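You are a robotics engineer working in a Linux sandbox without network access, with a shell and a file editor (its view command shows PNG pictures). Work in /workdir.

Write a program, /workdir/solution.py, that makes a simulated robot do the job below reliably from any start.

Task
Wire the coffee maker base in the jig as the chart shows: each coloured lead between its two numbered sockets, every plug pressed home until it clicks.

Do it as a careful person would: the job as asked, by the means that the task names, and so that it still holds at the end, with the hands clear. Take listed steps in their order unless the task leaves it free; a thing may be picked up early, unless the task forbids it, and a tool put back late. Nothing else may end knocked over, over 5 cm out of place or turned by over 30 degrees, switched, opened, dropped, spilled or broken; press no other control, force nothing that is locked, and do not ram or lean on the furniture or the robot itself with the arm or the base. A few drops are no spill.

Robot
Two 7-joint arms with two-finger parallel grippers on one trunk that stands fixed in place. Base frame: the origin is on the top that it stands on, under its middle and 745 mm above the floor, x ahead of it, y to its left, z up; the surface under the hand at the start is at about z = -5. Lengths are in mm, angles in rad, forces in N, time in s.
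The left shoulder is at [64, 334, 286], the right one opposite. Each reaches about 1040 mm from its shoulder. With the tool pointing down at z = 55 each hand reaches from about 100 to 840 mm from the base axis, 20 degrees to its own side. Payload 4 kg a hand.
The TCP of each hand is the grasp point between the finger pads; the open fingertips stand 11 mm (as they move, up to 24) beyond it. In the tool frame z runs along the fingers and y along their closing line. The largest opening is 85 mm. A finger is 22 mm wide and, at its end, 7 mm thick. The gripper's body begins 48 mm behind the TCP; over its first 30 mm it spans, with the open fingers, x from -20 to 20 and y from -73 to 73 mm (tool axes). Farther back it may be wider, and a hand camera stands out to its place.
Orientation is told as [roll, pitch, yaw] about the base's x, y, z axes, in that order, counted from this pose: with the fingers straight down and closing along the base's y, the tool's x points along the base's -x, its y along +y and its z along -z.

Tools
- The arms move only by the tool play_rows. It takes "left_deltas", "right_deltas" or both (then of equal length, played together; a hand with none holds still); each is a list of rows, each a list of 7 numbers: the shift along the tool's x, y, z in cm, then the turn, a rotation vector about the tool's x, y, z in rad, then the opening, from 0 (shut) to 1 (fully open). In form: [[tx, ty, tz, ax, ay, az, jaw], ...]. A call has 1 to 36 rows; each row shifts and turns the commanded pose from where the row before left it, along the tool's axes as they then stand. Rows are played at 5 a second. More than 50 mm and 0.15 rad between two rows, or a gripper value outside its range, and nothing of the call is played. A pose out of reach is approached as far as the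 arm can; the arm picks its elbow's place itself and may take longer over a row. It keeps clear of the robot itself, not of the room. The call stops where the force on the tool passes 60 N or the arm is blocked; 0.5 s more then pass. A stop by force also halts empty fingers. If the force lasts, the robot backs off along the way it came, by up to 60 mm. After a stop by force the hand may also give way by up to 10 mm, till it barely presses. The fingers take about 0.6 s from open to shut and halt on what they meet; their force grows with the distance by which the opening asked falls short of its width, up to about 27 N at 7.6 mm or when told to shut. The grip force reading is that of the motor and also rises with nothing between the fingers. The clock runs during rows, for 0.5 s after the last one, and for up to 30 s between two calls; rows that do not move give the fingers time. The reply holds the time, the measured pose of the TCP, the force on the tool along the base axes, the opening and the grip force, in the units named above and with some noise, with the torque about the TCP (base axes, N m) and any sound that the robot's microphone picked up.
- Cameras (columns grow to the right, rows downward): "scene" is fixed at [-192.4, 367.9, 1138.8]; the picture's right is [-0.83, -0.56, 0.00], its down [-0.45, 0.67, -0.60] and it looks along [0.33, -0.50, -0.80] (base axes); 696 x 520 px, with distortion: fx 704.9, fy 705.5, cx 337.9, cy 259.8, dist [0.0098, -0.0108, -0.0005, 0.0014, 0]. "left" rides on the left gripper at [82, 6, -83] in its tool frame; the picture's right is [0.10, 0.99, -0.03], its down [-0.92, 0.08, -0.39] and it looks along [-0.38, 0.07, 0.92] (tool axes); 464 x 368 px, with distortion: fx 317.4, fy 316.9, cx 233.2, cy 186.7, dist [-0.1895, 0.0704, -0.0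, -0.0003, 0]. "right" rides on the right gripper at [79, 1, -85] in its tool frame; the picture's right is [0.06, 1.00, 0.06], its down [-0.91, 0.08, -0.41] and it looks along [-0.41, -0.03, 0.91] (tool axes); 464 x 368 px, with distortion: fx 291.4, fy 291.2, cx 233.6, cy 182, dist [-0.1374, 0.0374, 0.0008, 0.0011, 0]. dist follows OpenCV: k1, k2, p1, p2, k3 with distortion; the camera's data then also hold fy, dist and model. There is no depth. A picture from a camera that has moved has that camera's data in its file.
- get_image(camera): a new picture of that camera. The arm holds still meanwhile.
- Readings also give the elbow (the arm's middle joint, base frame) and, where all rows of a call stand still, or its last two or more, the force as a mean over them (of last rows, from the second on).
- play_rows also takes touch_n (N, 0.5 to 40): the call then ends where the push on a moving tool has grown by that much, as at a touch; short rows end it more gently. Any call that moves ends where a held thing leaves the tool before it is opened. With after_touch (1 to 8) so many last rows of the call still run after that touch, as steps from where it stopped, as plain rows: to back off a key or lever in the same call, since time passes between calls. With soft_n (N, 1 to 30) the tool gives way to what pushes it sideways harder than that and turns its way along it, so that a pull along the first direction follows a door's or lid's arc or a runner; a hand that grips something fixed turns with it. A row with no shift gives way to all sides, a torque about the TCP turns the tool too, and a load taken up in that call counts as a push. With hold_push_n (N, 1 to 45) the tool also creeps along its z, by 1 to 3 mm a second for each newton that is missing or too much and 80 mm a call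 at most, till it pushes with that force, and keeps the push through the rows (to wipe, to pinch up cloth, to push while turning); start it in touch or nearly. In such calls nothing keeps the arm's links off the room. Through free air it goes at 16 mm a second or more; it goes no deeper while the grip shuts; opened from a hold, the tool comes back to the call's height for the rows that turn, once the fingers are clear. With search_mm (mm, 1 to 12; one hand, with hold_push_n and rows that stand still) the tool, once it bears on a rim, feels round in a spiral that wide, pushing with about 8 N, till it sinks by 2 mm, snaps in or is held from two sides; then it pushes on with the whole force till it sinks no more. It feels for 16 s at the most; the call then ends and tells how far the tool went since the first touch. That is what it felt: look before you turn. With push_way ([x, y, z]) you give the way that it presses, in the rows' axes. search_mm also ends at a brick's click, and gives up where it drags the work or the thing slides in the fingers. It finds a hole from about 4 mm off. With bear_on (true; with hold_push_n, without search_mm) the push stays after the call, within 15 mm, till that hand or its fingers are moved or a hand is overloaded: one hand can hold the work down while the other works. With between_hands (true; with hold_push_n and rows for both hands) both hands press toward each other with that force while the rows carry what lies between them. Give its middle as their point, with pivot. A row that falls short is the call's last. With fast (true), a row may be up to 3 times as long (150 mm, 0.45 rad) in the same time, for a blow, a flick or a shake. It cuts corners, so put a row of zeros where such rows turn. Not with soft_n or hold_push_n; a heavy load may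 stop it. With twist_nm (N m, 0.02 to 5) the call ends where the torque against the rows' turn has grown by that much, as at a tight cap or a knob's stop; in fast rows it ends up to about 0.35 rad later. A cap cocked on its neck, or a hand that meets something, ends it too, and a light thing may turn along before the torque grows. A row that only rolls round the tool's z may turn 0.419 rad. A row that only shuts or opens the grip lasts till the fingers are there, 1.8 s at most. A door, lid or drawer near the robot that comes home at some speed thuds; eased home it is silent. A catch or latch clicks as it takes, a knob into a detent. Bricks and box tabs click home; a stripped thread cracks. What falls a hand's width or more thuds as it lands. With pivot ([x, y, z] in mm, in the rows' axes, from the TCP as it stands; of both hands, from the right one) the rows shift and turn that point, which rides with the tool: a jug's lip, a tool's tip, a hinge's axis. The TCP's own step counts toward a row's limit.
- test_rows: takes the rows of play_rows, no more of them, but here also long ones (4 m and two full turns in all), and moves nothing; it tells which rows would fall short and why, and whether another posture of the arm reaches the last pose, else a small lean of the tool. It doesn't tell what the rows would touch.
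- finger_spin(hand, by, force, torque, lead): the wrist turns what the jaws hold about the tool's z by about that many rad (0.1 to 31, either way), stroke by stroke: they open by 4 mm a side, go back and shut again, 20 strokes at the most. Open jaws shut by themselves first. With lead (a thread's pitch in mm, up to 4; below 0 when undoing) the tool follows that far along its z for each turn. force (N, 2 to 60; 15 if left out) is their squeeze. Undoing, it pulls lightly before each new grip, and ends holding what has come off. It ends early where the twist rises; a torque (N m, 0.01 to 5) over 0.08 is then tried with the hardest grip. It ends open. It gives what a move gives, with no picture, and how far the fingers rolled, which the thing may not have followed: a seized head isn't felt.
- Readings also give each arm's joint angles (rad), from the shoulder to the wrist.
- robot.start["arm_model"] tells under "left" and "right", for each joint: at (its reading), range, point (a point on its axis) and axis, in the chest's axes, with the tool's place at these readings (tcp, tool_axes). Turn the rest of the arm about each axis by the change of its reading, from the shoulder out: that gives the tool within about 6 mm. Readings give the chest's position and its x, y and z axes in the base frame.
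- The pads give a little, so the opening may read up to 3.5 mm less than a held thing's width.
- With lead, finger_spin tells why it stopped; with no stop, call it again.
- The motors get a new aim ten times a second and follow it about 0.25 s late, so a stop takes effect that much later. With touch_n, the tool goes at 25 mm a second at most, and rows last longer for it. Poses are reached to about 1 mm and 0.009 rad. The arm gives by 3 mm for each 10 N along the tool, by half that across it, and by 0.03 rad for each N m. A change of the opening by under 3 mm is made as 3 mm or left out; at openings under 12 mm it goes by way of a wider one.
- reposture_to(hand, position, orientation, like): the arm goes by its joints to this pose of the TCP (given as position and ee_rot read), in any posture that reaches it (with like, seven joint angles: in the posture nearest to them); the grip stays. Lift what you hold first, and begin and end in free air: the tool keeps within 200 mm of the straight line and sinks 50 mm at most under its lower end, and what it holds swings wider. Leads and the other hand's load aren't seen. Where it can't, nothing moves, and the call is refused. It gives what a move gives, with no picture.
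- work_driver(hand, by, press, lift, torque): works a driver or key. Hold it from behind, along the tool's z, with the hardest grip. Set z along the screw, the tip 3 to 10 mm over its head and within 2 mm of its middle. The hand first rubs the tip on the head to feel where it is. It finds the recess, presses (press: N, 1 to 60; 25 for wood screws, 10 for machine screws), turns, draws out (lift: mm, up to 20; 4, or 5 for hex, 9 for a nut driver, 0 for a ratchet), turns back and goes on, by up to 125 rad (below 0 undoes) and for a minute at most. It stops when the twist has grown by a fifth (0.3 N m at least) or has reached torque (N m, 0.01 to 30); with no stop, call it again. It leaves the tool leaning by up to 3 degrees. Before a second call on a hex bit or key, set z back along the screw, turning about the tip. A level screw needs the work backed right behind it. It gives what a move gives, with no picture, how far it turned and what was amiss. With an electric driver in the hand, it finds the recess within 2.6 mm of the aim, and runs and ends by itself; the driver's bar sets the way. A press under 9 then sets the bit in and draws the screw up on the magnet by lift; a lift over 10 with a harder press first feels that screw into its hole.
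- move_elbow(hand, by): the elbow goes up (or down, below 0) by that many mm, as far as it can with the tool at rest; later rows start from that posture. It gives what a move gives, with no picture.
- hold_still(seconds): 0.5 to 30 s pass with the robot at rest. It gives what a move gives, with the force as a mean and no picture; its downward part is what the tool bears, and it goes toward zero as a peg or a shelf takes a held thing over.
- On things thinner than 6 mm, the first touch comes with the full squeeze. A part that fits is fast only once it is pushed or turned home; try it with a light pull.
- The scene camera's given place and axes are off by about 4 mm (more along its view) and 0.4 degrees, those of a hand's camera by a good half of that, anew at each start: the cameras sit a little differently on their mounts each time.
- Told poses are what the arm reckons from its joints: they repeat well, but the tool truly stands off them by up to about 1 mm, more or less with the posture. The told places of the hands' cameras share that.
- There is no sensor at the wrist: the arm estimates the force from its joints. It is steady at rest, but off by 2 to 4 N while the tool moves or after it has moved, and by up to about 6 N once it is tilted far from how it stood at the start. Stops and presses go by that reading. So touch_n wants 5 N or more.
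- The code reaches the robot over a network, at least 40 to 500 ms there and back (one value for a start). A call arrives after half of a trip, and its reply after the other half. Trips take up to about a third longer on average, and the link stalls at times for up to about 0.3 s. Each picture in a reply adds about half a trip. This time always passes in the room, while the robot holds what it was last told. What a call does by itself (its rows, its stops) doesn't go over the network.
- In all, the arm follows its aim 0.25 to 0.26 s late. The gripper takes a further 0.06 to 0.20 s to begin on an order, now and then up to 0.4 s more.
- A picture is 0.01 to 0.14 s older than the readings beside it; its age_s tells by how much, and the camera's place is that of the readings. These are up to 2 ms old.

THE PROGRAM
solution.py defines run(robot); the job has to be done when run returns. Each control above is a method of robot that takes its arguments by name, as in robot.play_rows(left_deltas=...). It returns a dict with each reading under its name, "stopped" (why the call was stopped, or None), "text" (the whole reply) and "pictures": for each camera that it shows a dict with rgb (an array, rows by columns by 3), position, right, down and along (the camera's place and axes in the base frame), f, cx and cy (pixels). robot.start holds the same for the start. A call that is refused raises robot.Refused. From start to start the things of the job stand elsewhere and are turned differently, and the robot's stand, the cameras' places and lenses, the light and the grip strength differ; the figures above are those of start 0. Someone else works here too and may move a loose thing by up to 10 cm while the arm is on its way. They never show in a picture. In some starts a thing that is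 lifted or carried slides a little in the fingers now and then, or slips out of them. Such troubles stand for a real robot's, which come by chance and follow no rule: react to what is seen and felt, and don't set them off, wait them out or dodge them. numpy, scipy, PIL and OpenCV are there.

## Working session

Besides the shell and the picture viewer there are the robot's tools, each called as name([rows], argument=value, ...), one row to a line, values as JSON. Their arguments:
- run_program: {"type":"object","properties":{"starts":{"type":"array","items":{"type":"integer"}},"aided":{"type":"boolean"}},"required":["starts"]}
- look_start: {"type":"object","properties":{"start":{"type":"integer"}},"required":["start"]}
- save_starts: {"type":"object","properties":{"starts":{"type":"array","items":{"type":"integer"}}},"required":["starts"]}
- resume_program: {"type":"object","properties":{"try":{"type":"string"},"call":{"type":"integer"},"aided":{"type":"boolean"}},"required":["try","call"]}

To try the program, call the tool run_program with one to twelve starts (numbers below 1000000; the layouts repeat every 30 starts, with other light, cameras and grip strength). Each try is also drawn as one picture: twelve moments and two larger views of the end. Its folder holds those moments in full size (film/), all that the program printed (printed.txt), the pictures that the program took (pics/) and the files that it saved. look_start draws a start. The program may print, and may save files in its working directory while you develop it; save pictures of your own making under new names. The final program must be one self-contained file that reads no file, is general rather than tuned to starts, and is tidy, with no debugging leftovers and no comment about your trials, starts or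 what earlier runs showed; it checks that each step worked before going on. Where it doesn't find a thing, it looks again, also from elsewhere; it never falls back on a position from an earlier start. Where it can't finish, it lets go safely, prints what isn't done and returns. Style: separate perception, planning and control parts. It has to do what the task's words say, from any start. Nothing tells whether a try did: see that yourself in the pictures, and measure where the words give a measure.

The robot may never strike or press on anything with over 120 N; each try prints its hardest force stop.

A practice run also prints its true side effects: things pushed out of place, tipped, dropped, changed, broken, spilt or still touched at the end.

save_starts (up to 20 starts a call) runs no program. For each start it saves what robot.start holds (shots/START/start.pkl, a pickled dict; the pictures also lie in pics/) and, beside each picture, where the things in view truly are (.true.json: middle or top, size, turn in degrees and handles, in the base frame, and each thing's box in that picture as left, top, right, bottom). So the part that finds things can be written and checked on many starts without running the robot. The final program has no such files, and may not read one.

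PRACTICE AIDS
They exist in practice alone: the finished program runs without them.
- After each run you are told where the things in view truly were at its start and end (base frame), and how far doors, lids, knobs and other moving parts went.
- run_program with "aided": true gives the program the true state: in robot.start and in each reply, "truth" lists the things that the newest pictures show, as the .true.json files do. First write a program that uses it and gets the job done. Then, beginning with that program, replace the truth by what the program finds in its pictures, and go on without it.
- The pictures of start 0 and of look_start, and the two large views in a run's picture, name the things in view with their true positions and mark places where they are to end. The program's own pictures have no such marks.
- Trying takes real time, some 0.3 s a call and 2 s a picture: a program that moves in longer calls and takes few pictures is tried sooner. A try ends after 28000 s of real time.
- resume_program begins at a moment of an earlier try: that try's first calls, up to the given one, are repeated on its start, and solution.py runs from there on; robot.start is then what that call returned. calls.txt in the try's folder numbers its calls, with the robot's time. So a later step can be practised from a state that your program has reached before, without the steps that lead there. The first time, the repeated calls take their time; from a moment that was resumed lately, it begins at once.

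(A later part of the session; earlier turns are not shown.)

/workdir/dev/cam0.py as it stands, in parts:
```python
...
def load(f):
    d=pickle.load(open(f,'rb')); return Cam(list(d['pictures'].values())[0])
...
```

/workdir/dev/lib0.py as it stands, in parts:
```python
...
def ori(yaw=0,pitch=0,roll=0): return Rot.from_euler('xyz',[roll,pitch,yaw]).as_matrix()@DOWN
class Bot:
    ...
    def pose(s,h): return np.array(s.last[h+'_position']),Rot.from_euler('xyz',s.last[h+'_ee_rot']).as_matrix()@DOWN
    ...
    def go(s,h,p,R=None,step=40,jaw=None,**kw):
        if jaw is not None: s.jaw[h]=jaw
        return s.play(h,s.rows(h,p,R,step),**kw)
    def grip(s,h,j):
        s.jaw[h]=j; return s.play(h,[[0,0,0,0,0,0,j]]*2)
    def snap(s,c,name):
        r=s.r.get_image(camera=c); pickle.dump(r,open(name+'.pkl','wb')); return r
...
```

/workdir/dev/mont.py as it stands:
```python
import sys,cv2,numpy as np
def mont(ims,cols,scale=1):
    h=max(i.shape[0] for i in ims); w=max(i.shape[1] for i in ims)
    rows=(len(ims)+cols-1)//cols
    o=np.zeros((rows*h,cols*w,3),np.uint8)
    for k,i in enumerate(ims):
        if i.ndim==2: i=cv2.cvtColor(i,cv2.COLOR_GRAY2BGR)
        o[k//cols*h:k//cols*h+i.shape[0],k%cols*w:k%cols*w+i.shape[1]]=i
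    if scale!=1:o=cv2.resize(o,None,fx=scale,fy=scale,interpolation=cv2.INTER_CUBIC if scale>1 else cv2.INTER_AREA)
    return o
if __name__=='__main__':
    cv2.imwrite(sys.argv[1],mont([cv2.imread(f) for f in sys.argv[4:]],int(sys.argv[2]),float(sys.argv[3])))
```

```bash
cd /workdir; cut -c1-200 $(ls -d runs/* | tail -1)/printed.txt
```

```text
play left 3 {} 1.4s 20.2 [271.1, -121.2, 89.7] [-0.003, 0.003, 1.538] F [-1.2, -0.3, 0.5] w 14.4 27.5 T [-0.09, -0.04, 0.06] cmd [ 271.1 -121.4   90. ]
--- 0 2.5
play left 1 {} 1.5s 21.0 [270.0, -116.3, 88.2] [0.002, -0.003, 1.538] F [-0.9, -1.7, 0.8] w 14.4 26.8 T [0.09, -0.11, 0.08] cmd [ 270.  -116.5   88. ]
play left 5 {} 2.9s 22.7 [270.3, -117.4, 82.4] [0.0, 0.0, 1.538] F [-0.3, 0.3, 8.0] w 14.4 26.8 T [-0.17, -0.04, 0.06] cmd [ 270.  -116.5   79. ]
   TRUE [([270.0, -117.0, 56.0], 178.0, 0, [41.0, 71.0]), ([345.0, -32.0, 17.0], -129.0, 0, [1.0, 32.0])]
play left 3 {} 2.2s 23.9 [269.7, -116.8, 89.9] [0.002, -0.003, 1.537] F [-1.6, 0.0, -1.2] w 14.4 27.0 T [-0.05, -0.21, -0.03] cmd [ 270.  -116.5   90. ]
--- 0 2
play left 1 {} 1.1s 24.8 [270.0, -116.8, 88.6] [0.002, -0.003, 1.537] F [-1.3, -0.2, -1.3] w 14.4 26.8 T [0.01, -0.2, 0.07] cmd [ 270. -117.   88.]
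play left 5 {} 2.6s 26.5 [270.3, -117.7, 82.1] [0.0, 0.0, 1.538] F [-1.3, 0.3, 7.0] w 14.4 27.0 T [-0.04, -0.03, 0.11] cmd [ 270. -117.   79.]
   TRUE [([270.0, -118.0, 56.0], 178.0, 0, [41.0, 71.0]), ([345.0, -32.0, 17.0], -129.0, 0, [1.0, 32.0])]
play left 3 {} 2.0s 27.7 [270.1, -117.2, 90.2] [0.0, -0.003, 1.538] F [-1.4, 0.4, -1.0] w 14.4 26.8 T [0.0, 0.03, -0.04] cmd [ 270. -117.   90.]
--- 0 1.5
play left 1 {} 1.5s 28.6 [270.0, -117.5, 88.6] [0.002, -0.003, 1.538] F [-1.1, -0.3, -0.1] w 14.4 26.8 T [0.0, 0.06, -0.07] cmd [ 270.  -117.5   88. ]
play left 5 {} 2.8s 30.2 [270.5, -118.1, 82.1] [0.0, -0.001, 1.538] F [-2.1, 1.4, 6.1] w 14.4 27.0 T [-0.15, -0.14, 0.05] cmd [ 270.  -117.5   79. ]
   TRUE [([270.0, -118.0, 56.0], 178.0, 0, [40.0, 71.0]), ([345.0, -32.0, 17.0], -129.0, 0, [1.0, 32.0])]
play left 3 {} 2.1s 31.5 [270.1, -117.8, 90.8] [0.0, -0.003, 1.538] F [-0.4, -0.1, -1.4] w 14.4 26.6 T [-0.28, 0.15, -0.13] cmd [ 270.  -117.5   90. ]
--- 0 1
play left 1 {} 1.4s 32.3 [270.0, -117.7, 88.3] [0.002, -0.003, 1.538] F [-0.7, 0.1, 0.1] w 14.4 27.2 T [-0.11, 0.05, 0.0] cmd [ 270. -118.   88.]
play left 5 {} 2.9s 34.0 [270.5, -118.5, 82.0] [0.0, -0.001, 1.538] F [-0.6, 1.1, 5.6] w 14.4 26.6 T [-0.19, 0.21, 0.14] cmd [ 270. -118.   79.]
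   TRUE [([270.0, -119.0, 56.0], 178.0, 0, [40.0, 71.0]), ([345.0, -32.0, 17.0], -129.0, 0, [1.0, 32.0])]
play left 3 {} 2.2s 35.2 [270.3, -118.7, 90.9] [0.0, -0.003, 1.538] F [-2.1, 0.4, -1.0] w 14.4 26.9 T [-0.22, -0.13, 0.04] cmd [ 270. -118.   90.]
--- 0 -2.5
play left 1 {} 1.6s 36.1 [269.4, -121.9, 88.4] [0.002, -0.003, 1.538] F [-1.7, -0.7, 0.8] w 14.4 26.6 T [0.1, -0.19, 0.07] cmd [ 270.  -121.5   88. ]
play left 5 {} 2.7s 37.7 [269.5, -121.9, 83.6] [0.002, -0.003, 1.538] F [-2.7, 2.3, 9.7] w 14.4 26.4 T [-0.01, -0.01, -0.12] cmd [ 270.  -121.5   79. ]
   TRUE [([269.0, -122.0, 57.0], 178.0, 0, [42.0, 73.0]), ([345.0, -32.0, 17.0], -129.0, 0, [1.0, 32.0])]
play left 3 {} 2.2s 39.0 [269.7, -122.2, 90.5] [0.002, -0.003, 1.538] F [-2.1, -0.2, -0.8] w 14.4 27.0 T [-0.12, -0.12, -0.1] cmd [ 270.  -121.5   90. ]
--- 0 -2
play left 1 {} 1.5s 39.8 [270.3, -121.3, 88.1] [0.002, -0.003, 1.538] F [-1.7, -0.1, 0.0] w 14.4 26.8 T [-0.13, -0.22, 0.02] cmd [ 270. -121.   88.]
play left 5 {} 2.5s 41.5 [270.3, -121.0, 83.0] [0.002, -0.003, 1.538] F [-3.3, 2.6, 9.2] w 14.4 26.6 T [0.01, -0.14, 0.09] cmd [ 270. -121.   79.]
   TRUE [([270.0, -121.0, 57.0], 178.0, 0, [42.0, 72.0]), ([345.0, -32.0, 17.0], -129.0, 0, [1.0, 32.0])]
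play left 3 {} 2.0s 42.8 [270.0, -120.9, 90.7] [0.0, -0.003, 1.538] F [-1.1, 0.2, -1.5] w 14.4 26.5 T [-0.01, -0.04, -0.06] cmd [ 270. -121.   90.]
--- 0 -1.5
play left 1 {} 1.3s 43.6 [270.0, -120.9, 88.2] [0.002, -0.003, 1.538] F [-1.7, 0.6, 1.0] w 14.4 26.7 T [-0.18, -0.08, 0.02] cmd [ 270.  -120.5   88. ]
play left 5 {} 2.9s 45.3 [269.9, -121.3, 83.4] [0.002, -0.003, 1.538] F [-2.6, 2.9, 9.9] w 14.4 27.0 T [-0.01, -0.04, 0.1] cmd [ 270.  -120.5   79. ]
   TRUE [([270.0, -121.0, 57.0], 178.0, 0, [42.0, 72.0]), ([345.0, -32.0, 17.0], -129.0, 0, [1.0, 32.0])]
play left 3 {} 2.8s 46.5 [269.7, -120.9, 90.4] [0.0, -0.003, 1.538] F [-1.1, 0.2, -0.4] w 14.4 26.2 T [-0.08, -0.11, 0.0] cmd [ 270.  -120.5   90. ]
--- 0 -1
play left 1 {} 1.6s 47.4 [269.3, -120.4, 88.5] [0.002, -0.003, 1.538] F [-0.7, 1.0, -0.9] w 14.4 26.8 T [-0.16, 0.03, 0.04] cmd [ 270. -120.   88.]
play left 5 {} 3.3s 49.1 [270.1, -120.5, 82.8] [0.002, -0.001, 1.538] F [-3.7, 1.7, 8.1] w 14.4 26.3 T [0.05, -0.29, 0.16] cmd [ 270. -120.   79.]
   TRUE [([270.0, -121.0, 57.0], 178.0, 0, [41.0, 72.0]), ([345.0, -32.0, 17.0], -129.0, 0, [1.0, 32.0])]
play left 3 {} 2.3s 50.3 [269.9, -120.5, 91.2] [0.0, -0.003, 1.538] F [-1.5, -0.1, -0.5] w 14.4 26.3 T [-0.11, -0.05, 0.03] cmd [ 270. -120.   90.]
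--- 2 0
play left 1 {} 1.7s 51.1 [271.7, -119.0, 88.7] [0.002, -0.003, 1.538] F [-3.5, 0.9, -0.5] w 14.4 27.0 T [-0.24, -0.23, 0.11] cmd [ 272. -119.   88.]
play left 5 {} 2.9s 52.8 [271.8, -119.7, 82.7] [0.002, -0.001, 1.536] F [-2.7, 1.3, 8.3] w 14.4 26.9 T [-0.11, 0.06, -0.01] cmd [ 272. -119.   79.]
   TRUE [([272.0, -120.0, 56.0], 178.0, 0, [41.0, 72.0]), ([345.0, -32.0, 17.0], -129.0, 0, [1.0, 32.0])]
play left 3 {} 2.3s 54.0 [271.7, -119.4, 91.0] [0.0, -0.003, 1.538] F [-2.1, -0.1, 0.0] w 14.4 26.8 T [-0.09, -0.22, 0.0] cmd [ 272. -119.   90.]
--- 1.5 0
play left 1 {} 1.5s 54.9 [271.4, -119.2, 88.4] [0.002, -0.003, 1.538] F [-1.7, -0.7, 0.0] w 14.4 26.9 T [-0.23, -0.18, 0.1] cmd [ 271.5 -119.    88. ]
play left 5 {} 3.1s 56.6 [272.0, -119.5, 82.6] [0.0, -0.003, 1.538] F [-2.2, 1.9, 7.9] w 14.4 26.6 T [-0.12, -0.05, 0.18] cmd [ 271.5 -119.    79. ]
   TRUE [([272.0, -120.0, 56.0], 178.0, 0, [41.0, 72.0]), ([345.0, -32.0, 17.0], -129.0, 0, [1.0, 32.0])]
play left 3 {} 2.4s 57.8 [271.8, -119.3, 90.8] [0.002, -0.003, 1.538] F [-1.2, -0.1, -0.6] w 14.4 26.8 T [-0.1, -0.1, 0.05] cmd [ 271.5 -119.    90. ]
--- 1 0
play left 1 {} 1.7s 58.7 [270.2, -119.2, 89.2] [0.002, -0.003, 1.538] F [-2.6, 0.1, 1.2] w 14.4 26.9 T [-0.1, -0.4, 0.12] cmd [ 271. -119.   88.]
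play left 5 {} 3.2s 60.3 [270.6, -119.8, 82.3] [0.0, -0.001, 1.538] F [-1.2, 1.4, 6.0] w 14.4 26.8 T [-0.13, 0.07, 0.14] cmd [ 271. -119.   79.]
   TRUE [([271.0, -120.0, 56.0], 178.0, 0, [41.0, 71.0]), ([345.0, -32.0, 17.0], -129.0, 0, [1.0, 32.0])]
play left 3 {} 2.2s 61.6 [270.9, -119.7, 91.7] [0.0, -0.001, 1.538] F [-2.3, 1.1, 0.0] w 14.4 26.9 T [-0.38, -0.27, 0.04] cmd [ 271. -119.   90.]
--- -2 0
play left 1 {} 1.9s 62.4 [267.7, -119.0, 88.8] [0.002, -0.003, 1.538] F [-1.0, 0.9, 0.6] w 14.4 26.4 T [-0.3, -0.12, -0.11] cmd [ 268. -119.   88.]
play left 5 {} 2.9s 64.1 [268.5, -119.6, 82.8] [0.0, -0.001, 1.538] F [-2.0, 0.6, 7.9] w 14.4 26.7 T [0.02, -0.33, 0.05] cmd [ 268. -119.   79.]
   TRUE [([269.0, -119.0, 57.0], 178.0, 0, [41.0, 72.0]), ([345.0, -32.0, 17.0], -129.0, 0, [1.0, 32.0])]
play left 3 {} 2.1s 65.4 [268.1, -119.7, 91.2] [0.0, -0.003, 1.538] F [-1.2, 1.9, -0.4] w 14.4 26.8 T [-0.43, -0.01, 0.06] cmd [ 268. -119.   90.]
--- -1.5 0
play left 1 {} 1.5s 66.2 [268.3, -119.5, 89.2] [0.002, -0.003, 1.538] F [-1.6, 0.7, 0.3] w 14.4 26.7 T [-0.27, -0.12, 0.14] cmd [ 268.5 -119.    88. ]
play left 5 {} 2.6s 67.8 [268.6, -119.5, 83.1] [0.002, -0.003, 1.538] F [-2.4, 2.4, 6.3] w 14.4 27.3 T [-0.05, -0.14, 0.11] cmd [ 268.5 -119.    79. ]
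   TRUE [([268.0, -120.0, 57.0], 178.0, 0, [42.0, 72.0]), ([345.0, -32.0, 17.0], -129.0, 0, [1.0, 32.0])]
play left 3 {} 2.3s 69.1 [268.3, -119.6, 91.8] [0.0, -0.003, 1.538] F [-0.3, 0.0, -1.1] w 14.4 26.4 T [0.05, 0.02, 0.12] cmd [ 268.5 -119.    90. ]
--- -1 0
play left 1 {} 1.2s 70.0 [268.9, -118.8, 89.3] [0.002, -0.003, 1.538] F [-1.0, -1.0, 0.5] w 14.4 27.0 T [0.09, 0.05, 0.13] cmd [ 269. -119.   88.]
play left 5 {} 2.8s 71.6 [268.9, -119.5, 82.5] [0.002, -0.003, 1.538] F [-1.6, 0.9, 4.5] w 14.4 26.9 T [-0.1, -0.08, 0.08] cmd [ 269. -119.   79.]
   TRUE [([269.0, -119.0, 56.0], 178.0, 0, [41.0, 72.0]), ([345.0, -32.0, 17.0], -129.0, 0, [1.0, 32.0])]
play left 3 {} 2.1s 72.9 [269.2, -119.6, 91.4] [0.0, -0.003, 1.538] F [-1.6, 0.4, -2.3] w 14.4 26.8 T [-0.16, -0.06, -0.09] cmd [ 269. -119.   90.]
play left 1 {} 1.8s 73.8 [269.9, -119.0, 86.9] [0.002, -0.003, 1.538] F [-1.6, 0.2, 1.8] w 14.4 26.7 T [-0.2, -0.12, 0.12] cmd [ 270. -119.   86.]
play left 1 {} 1.5s 74.7 [269.8, -119.1, 85.8] [0.002, -0.003, 1.538] F [-1.0, 0.2, 0.2] w 14.4 27.1 T [-0.21, 0.08, 0.06] cmd [ 270. -119.   84.]
   TRUE [([270.0, -119.0, 59.0], 178.0, 0, [44.0, 75.0]), ([345.0, -32.0, 17.0], -129.0, 0, [1.0, 32.0])]
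play left 1 {} 1.4s 75.5 [269.9, -118.9, 83.5] [0.002, -0.003, 1.538] F [-0.4, 0.6, 0.6] w 14.4 26.8 T [-0.25, 0.03, 0.04] cmd [ 270. -119.   82.]
   TRUE [([270.0, -119.0, 57.0], 178.0, 0, [42.0, 73.0]), ([345.0, -32.0, 17.0], -129.0, 0, [1.0, 32.0])]
play left 1 {} 1.2s 76.3 [270.1, -119.7, 82.7] [0.0, -0.001, 1.538] F [-2.0, 0.6, 4.2] w 14.4 26.9 T [-0.15, -0.13, 0.02] cmd [ 270. -119.   80.]
   TRUE [([270.0, -120.0, 56.0], 178.0, 0, [41.0, 72.0]), ([345.0, -32.0, 17.0], -129.0, 0, [1.0, 32.0])]
play left 1 {} 1.2s 77.3 [270.1, -119.7, 82.0] [0.0, -0.001, 1.538] F [-2.8, 2.3, 6.7] w 14.4 27.1 T [-0.2, -0.2, 0.05] cmd [ 270. -119.   78.]
   TRUE [([270.0, -120.0, 56.0], 178.0, 0, [41.0, 71.0]), ([345.0, -32.0, 17.0], -129.0, 0, [1.0, 32.0])]
play left 1 {} 0.8s 78.2 [270.0, -119.6, 82.0] [0.0, 0.0, 1.537] F [-2.6, 2.5, 9.4] w 14.4 26.8 T [-0.21, -0.19, 0.04] cmd [ 270. -119.   76.]
   TRUE [([270.0, -120.0, 56.0], 178.0, 0, [40.0, 71.0]), ([345.0, -32.0, 17.0], -129.0, 0, [1.0, 32.0])]
play left 1 {} 1.2s 79.0 [270.1, -119.7, 82.0] [0.002, -0.002, 1.536] F [-3.8, 4.8, 13.9] w 14.4 26.6 T [-0.14, -0.17, 0.02] cmd [ 270. -119.   74.]
   TRUE [([270.0, -120.0, 56.0], 178.0, 0, [40.0, 71.0]), ([345.0, -32.0, 17.0], -129.0, 0, [1.0, 32.0])]
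play left 1 {} 0.8s 79.9 [270.1, -119.6, 82.0] [0.0, 0.0, 1.537] F [-3.7, 5.1, 17.1] w 14.4 27.1 T [-0.16, -0.12, 0.05] cmd [ 270. -119.   72.]
   TRUE [([270.0, -120.0, 56.0], 178.0, 0, [40.0, 71.0]), ([345.0, -32.0, 17.0], -129.0, 0, [1.0, 32.0])]
play left 1 {} 0.9s 80.8 [270.2, -119.7, 82.0] [0.003, -0.002, 1.536] F [-5.5, 7.2, 21.4] w 14.4 26.8 T [-0.1, -0.05, 0.03] cmd [ 270. -119.   70.]
   TRUE [([270.0, -120.0, 56.0], 178.0, 0, [40.0, 71.0]), ([345.0, -32.0, 17.0], -129.0, 0, [1.0, 32.0])]
play left 1 {} 1.3s 81.6 [270.5, -119.0, 78.9] [0.0, -0.004, 1.537] F [-4.2, 7.6, 17.7] w 14.4 26.6 T [-0.23, -0.25, -0.06] cmd [ 270. -119.   68.]
   TRUE [([270.0, -119.0, 53.0], 178.0, 0, [37.0, 68.0]), ([345.0, -32.0, 17.0], -129.0, 0, [1.0, 32.0])]
play left 1 {} 1.3s 82.5 [270.3, -118.9, 77.9] [0.002, -0.004, 1.537] F [-4.4, 8.1, 19.0] w 14.4 26.3 T [-0.2, -0.24, -0.06] cmd [ 270. -119.   66.]
   TRUE [([270.0, -119.0, 51.0], 178.0, 0, [36.0, 67.0]), ([345.0, -32.0, 17.0], -129.0, 0, [1.0, 32.0])]
play left 1 {} 1.8s 83.3 [270.6, -118.7, 75.6] [0.0, -0.004, 1.537] F [-4.4, 8.2, 19.5] w 14.4 27.3 T [-0.21, -0.24, -0.05] cmd [ 270. -119.   64.]
   TRUE [([270.0, -119.0, 49.0], 178.0, 0, [34.0, 65.0]), ([345.0, -32.0, 17.0], -129.0, 0, [1.0, 32.0])]
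play left 1 {} 1.9s 84.2 [270.4, -118.8, 73.9] [0.0, -0.004, 1.537] F [-4.3, 8.0, 20.2] w 14.4 27.1 T [-0.24, -0.27, -0.06] cmd [ 270. -119.   62.]
    ['heard: snap']
   TRUE [([270.0, -119.0, 48.0], 178.0, 0, [32.0, 63.0]), ([345.0, -32.0, 17.0], -129.0, 0, [1.0, 32.0])]
play left 1 {} 0.9s 85.0 [270.3, -118.8, 73.9] [0.0, -0.002, 1.537] F [-4.8, 9.1, 23.7] w 14.4 26.8 T [-0.24, -0.27, -0.06] cmd [ 270. -119.   60.]
   TRUE [([270.0, -119.0, 48.0], 178.0, 0, [32.0, 63.0]), ([345.0, -32.0, 17.0], -129.0, 0, [1.0, 32.0])]
play left 1 {} 0.9s 85.9 [270.3, -118.7, 73.9] [0.0, 0.0, 1.538] F [-5.4, 10.3, 27.6] w 14.4 27.1 T [-0.24, -0.25, -0.06] cmd [ 270. -119.   58.]
   TRUE [([270.0, -119.0, 48.0], 178.0, 0, [32.0, 63.0]), ([345.0, -32.0, 17.0], -129.0, 0, [1.0, 32.0])]
play left 1 {} 0.9s 86.7 [270.3, -118.7, 73.9] [0.0, 0.0, 1.538] F [-6.0, 11.5, 31.2] w 14.4 26.4 T [-0.21, -0.27, -0.07] cmd [ 270. -119.   56.]
   TRUE [([270.0, -119.0, 48.0], 178.0, 0, [32.0, 63.0]), ([345.0, -32.0, 17.0], -129.0, 0, [1.0, 32.0])]
play left 1 {} 0.9s 87.6 [270.3, -118.7, 73.9] [0.0, 0.0, 1.538] F [-6.5, 12.8, 35.1] w 14.4 27.2 T [-0.19, -0.25, -0.07] cmd [ 270. -119.   54.]
   TRUE [([270.0, -119.0, 48.0], 178.0, 0, [32.0, 63.0]), ([345.0, -32.0, 17.0], -129.0, 0, [1.0, 32.0])]
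play left 1 {} 0.9s 88.5 [270.3, -118.7, 73.9] [0.0, 0.0, 1.538] F [-7.1, 13.9, 38.9] w 14.4 26.1 T [-0.15, -0.24, -0.07] cmd [ 270. -119.   52.]
   TRUE [([270.0, -119.0, 48.0], 178.0, 0, [32.0, 63.0]), ([345.0, -32.0, 17.0], -129.0, 0, [1.0, 32.0])]
```

```bash
cd /workdir; cat > dev/st2.py <<'E'
import json,pickle,os,numpy as np
def things(s):
    T=[]
    for c in('scene','left','right'):
        f=f'/workdir/shots/{s}/pics/000_{c}.true.json'
        if os.path.exists(f):
            for t in json.load(open(f))['things']:
                if not any(t['name']==u['name'] and t['centre']==u['centre'] for u in T): T.append(t)
    return T
def jig(T):
    from scipy.optimize import least_squares
    P=[t for t in T if 'plug' in t['name'] and t['tilt']==0]
    def res(v):
        c,s=np.cos(v[2]),np.sin(v[2]); r=[]
        for t in P:
            d=np.array(t['centre'][:2])-v[:2]; x,y=c*d[0]+s*d[1],-s*d[0]+c*d[1]
            r+=[min([abs(x)-27*v[3],abs(x)-72*v[3]],key=abs),abs(y)-175-4*v[3]]
        return r
    L=[t['centre'] for t in P if t['name'][:2] in('br','bl')];R=[t['centre'] for t in P if t['name'][:2] not in('br','bl')]
    c=(np.mean(L,0)+np.mean(R,0))/2
    o=min((least_squares(res,[c[0]+dx,c[1],np.radians((P[0]['yaw']+90)%180-90),1]) for dx in(-25,0,25)),key=lambda o:o.cost)
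    return o.x,np.abs(o.fun).max()
if __name__=='__main__':
  for s in range(30):
    T=things(s)
    if not T: continue
    v,e=jig(T); out=[]
    for t in T:
        if t['name'] in('crate','wiring chart'):
            a=np.radians(t['yaw']); R=np.array([[np.cos(a),-np.sin(a)],[np.sin(a),np.cos(a)]])
            C=np.array([[i*t['size'][0]/2,j*t['size'][1]/2] for i in(-1,1) for j in(-1,1)])@R.T+t['centre'][:2]
            if t['name']=='crate': out.append(f"cr x{C[:,0].min():.0f} y{C[np.abs(C[:,1]+200).argmin(),1]:.0f} h{t['foot_top_z'][1]:.0f}")
            else: out.append(f"CH d{np.dot(np.array(t['centre'][:2])-v[:2],R[:,1])-t['size'][1]/2:.0f}")
        elif 'plug' not in t['name'] and 'lead' not in t['name']: out.append(t['name'])
    print(s,v.round(3),round(e,1),*out,sep=' |')
E
python3 dev/st2.py | sed 's/  */ /g'
```

```text
0 |[ 2.67255e+02 -2.05709e+02 -3.60000e-02 1.03500e+00] |0.4 |CH d161 |cr x509 y-554 h69 |cr x100 y-620 h69
1 |[ 3.00000e+02 -1.90125e+02 -3.90000e-02 1.01300e+00] |0.6 |cr x167 y-548 h72 |CH d176 |cr x535 y-545 h72
2 |[ 3.19215e+02 -1.95107e+02 7.50000e-02 1.03800e+00] |0.4 |CH d163 |cr x298 y-587 h66
3 |[ 3.15625e+02 -1.82000e+02 -9.90000e-02 1.08200e+00] |0.5 |CH d150 |cr x160 y-592 h62
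4 |[ 3.4675e+02 -2.0000e+02 8.5000e-02 1.0350e+00] |0.4 |CH d153 |cr x284 y-623 h61 |cr x635 y-423 h61
5 |[ 2.68198e+02 -1.66886e+02 9.00000e-03 9.68000e-01] |0.5 |CH d133 |cr x135 y-541 h65 |cr x534 y-464 h65
6 |[ 2.65983e+02 -2.09967e+02 8.50000e-02 1.01900e+00] |0.4 |CH d257 |cr x200 y-686 h69 |cr x475 y105 h123
7 |[ 3.16972e+02 -1.79256e+02 1.14000e-01 9.56000e-01] |0.5 |CH d117 |cr x287 y-531 h68 |cr x596 y-405 h68
9 |[ 2.66723e+02 -1.88507e+02 -7.00000e-02 9.52000e-01] |0.7 |CH d250 |cr x492 y-506 h58 |cr x164 y-667 h58
10 |[ 3.30531e+02 -1.39659e+02 3.90000e-02 9.39000e-01] |0.4 |CH d162 |cr x244 y-529 h73
11 |[ 2.97237e+02 -1.68543e+02 6.60000e-02 1.04700e+00] |0.4 |cr x205 y-534 h68 |cr x581 y-433 h68 |CH d227
12 |[ 2.46124e+02 -1.28209e+02 4.80000e-02 1.01900e+00] |0.5 |CH d198 |cr x530 y-446 h63 |cr x110 y-556 h63
13 |[ 3.43125e+02 -2.11000e+02 6.40000e-02 1.05500e+00] |0.5 |CH d210 |cr x302 y-616 h60
14 |[ 2.80000e+02 -2.32875e+02 -6.20000e-02 9.32000e-01] |0.4 |CH d128 |cr x96 y-606 h59 |cr x535 y-607 h59
15 |[ 2.42625e+02 -1.40500e+02 6.00000e-03 1.02200e+00] |0.6 |CH d182 |cr x148 y-481 h57 |cr x529 y-498 h57
16 |[ 2.94125e+02 -1.50500e+02 2.60000e-02 9.38000e-01] |0.5 |cr x156 y-514 h71 |CH d227 |cr x553 y-521 h197
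17 |[ 3.13507e+02 -1.39281e+02 1.17000e-01 9.86000e-01] |0.4 |cr x291 y-507 h62 |CH d224 |cr x628 y-406 h62
18 |[ 2.61818e+02 -2.84494e+02 -5.80000e-02 1.04900e+00] |0.4 |CH d189 |cr x163 y-679 h69 |cr x189 y139 h69
19 |[ 3.14483e+02 -1.74482e+02 -7.90000e-02 1.02400e+00] |0.3 |cr x521 y-533 h65 |CH d206 |cr x143 y-580 h65
20 |[ 2.80356e+02 -1.67016e+02 -2.70000e-02 1.03400e+00] |0.4 |CH d207 |cr x152 y-569 h71 |cr x527 y-487 h71
21 |[ 2.7525e+02 -1.4800e+02 3.0000e-03 1.0060e+00] |0.5 |CH d246 |cr x174 y-530 h66 |cr x523 y-448 h66
22 |[ 2.32875e+02 -2.98375e+02 -7.90000e-02 1.00600e+00] |0.6 |CH d149 |cr x531 y-22 h199 |cr x444 y-611 h191
23 |[ 3.180e+02 -1.165e+02 7.400e-02 9.680e-01] |0.3 |CH d119 |cr x278 y-523 h62
24 |[ 2.90431e+02 -2.17662e+02 -8.50000e-02 9.46000e-01] |0.6 |CH d175 |cr x106 y-583 h65
25 |[ 2.87000e+02 -2.40625e+02 -1.10000e-02 9.71000e-01] |0.5 |CH d220 |cr x139 y-644 h65 |cr x536 y-551 h65
26 |[ 3.07875e+02 -1.96500e+02 -2.00000e-02 9.23000e-01] |0.5 |cr x166 y-543 h59 |CH d178
27 |[ 2.97805e+02 -2.56924e+02 -6.10000e-02 1.06000e+00] |0.5 |CH d246 |cr x142 y-674 h70
28 |[ 3.035e+02 -1.870e+02 1.700e-02 9.510e-01] |0.4 |cr x266 y-643 h65 |CH d223 |cr x585 y-459 h65
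29 |[ 3.00000e+02 -1.31625e+02 9.30000e-02 9.96000e-01] |0.5 |CH d196 |cr x242 y-534 h60 |cr x588 y-354 h60
```

```bash
cd /workdir; cat dev/lib0.py > solution.py; cat >> solution.py <<'E'
def run(robot):
    b=Bot(robot); H='left'; rad=np.radians
    p,_=b.pose(H); b.go(H,[p[0],p[1],360])
    b.go(H,[260,-170,350],ori(),jaw=.17); b.snap(H,'over')
    # right camera looks along +y at the left hand
    Rr=Rot.from_euler('x',rad(66)).as_matrix()@ori(rad(90))
    b.go('right',[400,-560,380],ori(rad(90)))
    b.go('right',[280,-430,260],Rr)
    b.go(H,[270,-170,220],ori()); b.snap('right','g0')
    b.go(H,[270,-170,220],ori(rad(-90))); b.snap('right','g1')
    b.grip(H,.4); b.snap('right','g2'); b.snap(H,'j0')
    b.go(H,[270,-170,220],ori(rad(90)));b.snap('right','g3'); b.snap(H,'j1')
    b.go('right',[400,-600,400],ori(rad(60)))
    b.grip(H,1)
    b.go(H,[270,-190,130],ori(rad(90)));b.snap(H,'j2')
    b.go(H,[270,-290,130],ori(rad(90)));b.snap(H,'j3')
    b.go(H,[290,-205,130],ori(0));b.snap(H,'j4')
    b.go(H,[270,-220,130],ori(rad(-90)));b.snap(H,'j5')
    b.go(H,[270,-100,100],ori(rad(-90)));b.snap(H,'j6')
    b.go(H,[270,-130,110],Rot.from_euler('x',rad(-25)).as_matrix()@ori(rad(-90)));b.snap(H,'j7')
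    b.go(H,[230,-205,120],ori(0,rad(-15)));b.snap(H,'j8')
    b.go(H,[260,-205,170],ori(rad(90)))
    b.go(H,[260,-205,170],ori(rad(180)));b.snap(H,'j9')
    b.go(H,[260,-205,170],ori(rad(90)))
    b.go(H,[300,-140,330],ori(0,rad(-25)));b.snap(H,'chart')
E
```

```text
(no output)
```

run_program(starts=[0])

```text
start 0: the program ran to its end; ended at 60 s after 37 calls; force stops 0; side effects: none; picture: runs/007_start0/film.png
truly, at the start (base frame, mm): brown lead middle [199.0, 24.0, 6.0]; brown plug middle [183.0, -43.0, 17.0], turned -149.0 degrees; brown plug middle [252.0, -59.0, 10.0], turned -57.0 degrees; blue lead middle [328.0, 53.0, 4.0]; blue plug middle [302.0, -28.0, 17.0], turned 178.0 degrees; blue plug middle [348.0, -29.0, 17.0], turned 178.0 degrees; red lead middle [206.0, -464.0, 4.0]; red plug middle [186.0, -382.0, 17.0], turned -2.0 degrees; red plug middle [233.0, -384.0, 17.0], turned -2.0 degrees; green lead middle [309.0, -468.0, 4.0]; green plug middle [289.0, -386.0, 17.0], turned -2.0 degrees; green plug middle [335.0, -387.0, 17.0], turned -2.0 degrees; wiring chart middle [532.0, -148.0, 133.0], turned -93.0 degrees; crate middle [606.0, -712.0, 32.0], turned -91.0 degrees; crate middle [277.0, -756.0, 32.0], turned -17.0 degrees
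truly, at the end (base frame, mm): brown lead middle [199.0, 24.0, 6.0]; brown plug middle [183.0, -43.0, 17.0], turned -149.0 degrees; brown plug middle [252.0, -59.0, 10.0], turned -57.0 degrees; blue lead middle [328.0, 53.0, 4.0]; blue plug middle [302.0, -28.0, 17.0], turned 178.0 degrees; blue plug middle [348.0, -29.0, 17.0], turned 178.0 degrees; red lead middle [206.0, -464.0, 4.0]; red plug middle [186.0, -382.0, 17.0], turned -2.0 degrees; red plug middle [233.0, -384.0, 17.0], turned -2.0 degrees; green lead middle [309.0, -468.0, 4.0]; green plug middle [289.0, -386.0, 17.0], turned -2.0 degrees; green plug middle [335.0, -387.0, 17.0], turned -2.0 degrees; wiring chart middle [532.0, -148.0, 133.0], turned -93.0 degrees; crate middle [277.0, -756.0, 32.0], turned -17.0 degrees; crate middle [606.0, -712.0, 32.0], turned -91.0 degrees
left 4 {} 1.0s 11.5 [269.1, -170.0, 217.3] [0.0, 0.0, 0.0] F [-1.8, -0.5, 0.6] w 14.4 0.1 T [-0.13, -0.33, 0.11] cmd [ 270. -170.  220.]
play left 14 {} 2.4s 15.2 [269.9, -170.2, 217.1] [0.003, -0.002, -1.573] F [-0.9, -0.5, -0.4] w 14.4 0.0 T [-0.15, -0.22, 0.09] cmd [ 270. -170.  220.]
play left 2 {} 1.0s 16.9 [269.5, -170.2, 216.7] [0.003, -0.002, -1.571] F [-1.1, -1.0, -0.1] w 34.4 0.0 T [-0.02, -0.24, 0.1] cmd [ 270. -170.  220.]
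play left 27 {} 3.8s 23.5 [269.8, -170.3, 216.9] [0.0, 0.0, 1.574] F [-1.8, -0.1, -0.4] w 34.4 0.0 T [0.09, -0.06, 0.01] cmd [ 270. -170.  220.]
play right 11 {} 1.9s 26.8 [400.1, -600.4, 400.1] [0.002, -0.004, 1.048] F [1.0, -1.5, -0.2] w 85.1 0.0 T [0.1, 0.47, 0.06] cmd [ 400. -600.  400.]
play left 2 {} 1.0s 28.4 [270.1, -170.2, 217.6] [0.0, 0.0, 1.571] F [-3.2, 0.5, -0.3] w 85.1 0.1 T [0.03, -0.3, 0.0] cmd [ 270. -170.  220.]
play left 3 {} 0.9s 29.7 [270.0, -190.5, 127.3] [-0.002, -0.002, 1.571] F [-0.8, 0.4, 0.9] w 85.1 0.1 T [-0.33, 0.01, 0.15] cmd [ 270. -190.  130.]
play left 3 {} 0.9s 31.1 [269.4, -290.1, 126.8] [0.0, -0.005, 1.571] F [-1.6, 1.4, -0.1] w 85.1 0.0 T [-0.43, -0.04, 0.1] cmd [ 270. -290.  130.]
play left 14 {} 2.2s 34.9 [289.9, -205.3, 127.4] [0.0, -0.002, 0.0] F [-1.4, -0.6, 0.5] w 85.1 0.1 T [-0.1, -0.06, 0.04] cmd [ 290. -205.  130.]
play left 14 {} 2.3s 38.6 [269.6, -219.7, 127.3] [0.004, -0.002, -1.574] F [-0.1, 1.3, 0.5] w 85.1 0.1 T [-0.17, 0.05, -0.07] cmd [ 270. -220.  130.]
play left 4 {} 1.0s 40.4 [269.8, -99.4, 97.3] [0.005, -0.005, -1.571] F [-0.2, -0.6, 1.8] w 85.1 0.1 T [-0.03, 0.15, 0.01] cmd [ 270. -100.  100.]
play left 4 {} 0.9s 42.0 [269.0, -130.1, 107.3] [0.0, -0.432, -1.571] F [-1.4, 1.2, 2.1] w 85.1 0.0 T [-0.32, -0.16, 0.05] cmd [ 270. -130.  110.]
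play left 14 {} 2.2s 45.9 [228.9, -204.9, 116.6] [-0.002, -0.264, 0.003] F [-3.8, 0.2, 3.1] w 85.1 0.0 T [-0.19, -0.39, 0.02] cmd [ 230. -205.  120.]
play left 14 {} 2.2s 49.6 [259.2, -205.3, 167.0] [-0.004, 0.0, 1.574] F [-1.0, 0.0, 0.4] w 85.1 0.0 T [-0.19, -0.02, -0.07] cmd [ 260. -205.  170.]
play left 14 {} 2.2s 53.0 [259.2, -204.3, 167.3] [0.004, 0.0, 3.141] F [-2.5, -0.1, -0.2] w 85.1 0.0 T [-0.05, -0.23, 0.17] cmd [ 260. -205.  170.]
play left 14 {} 2.2s 56.7 [259.5, -204.7, 167.1] [-0.005, 0.003, 1.57] F [-2.2, 0.9, 0.2] w 85.1 0.1 T [-0.37, -0.31, -0.1] cmd [ 260. -205.  170.]
play left 14 {} 2.1s 60.2 [298.9, -140.0, 327.5] [-0.003, -0.438, -0.002] F [-2.0, -0.3, 2.1] w 85.1 0.0 T [-0.01, 0.0, 0.04] cmd [ 300. -140.  330.]
```

```bash
cd /workdir; D=$(ls -d runs/* | tail -1); grep -v "^play" $D/printed.txt | cut -c1-300; python3 dev/mont.py dev/m1.png 2 2 $(ls $D/pics/*_right.png | tail -n +2);  python3 dev/mont.py dev/m2.png 4 1 $(ls $D/pics/*_left.png | tail -n +2)
```

```text
(no output)
```

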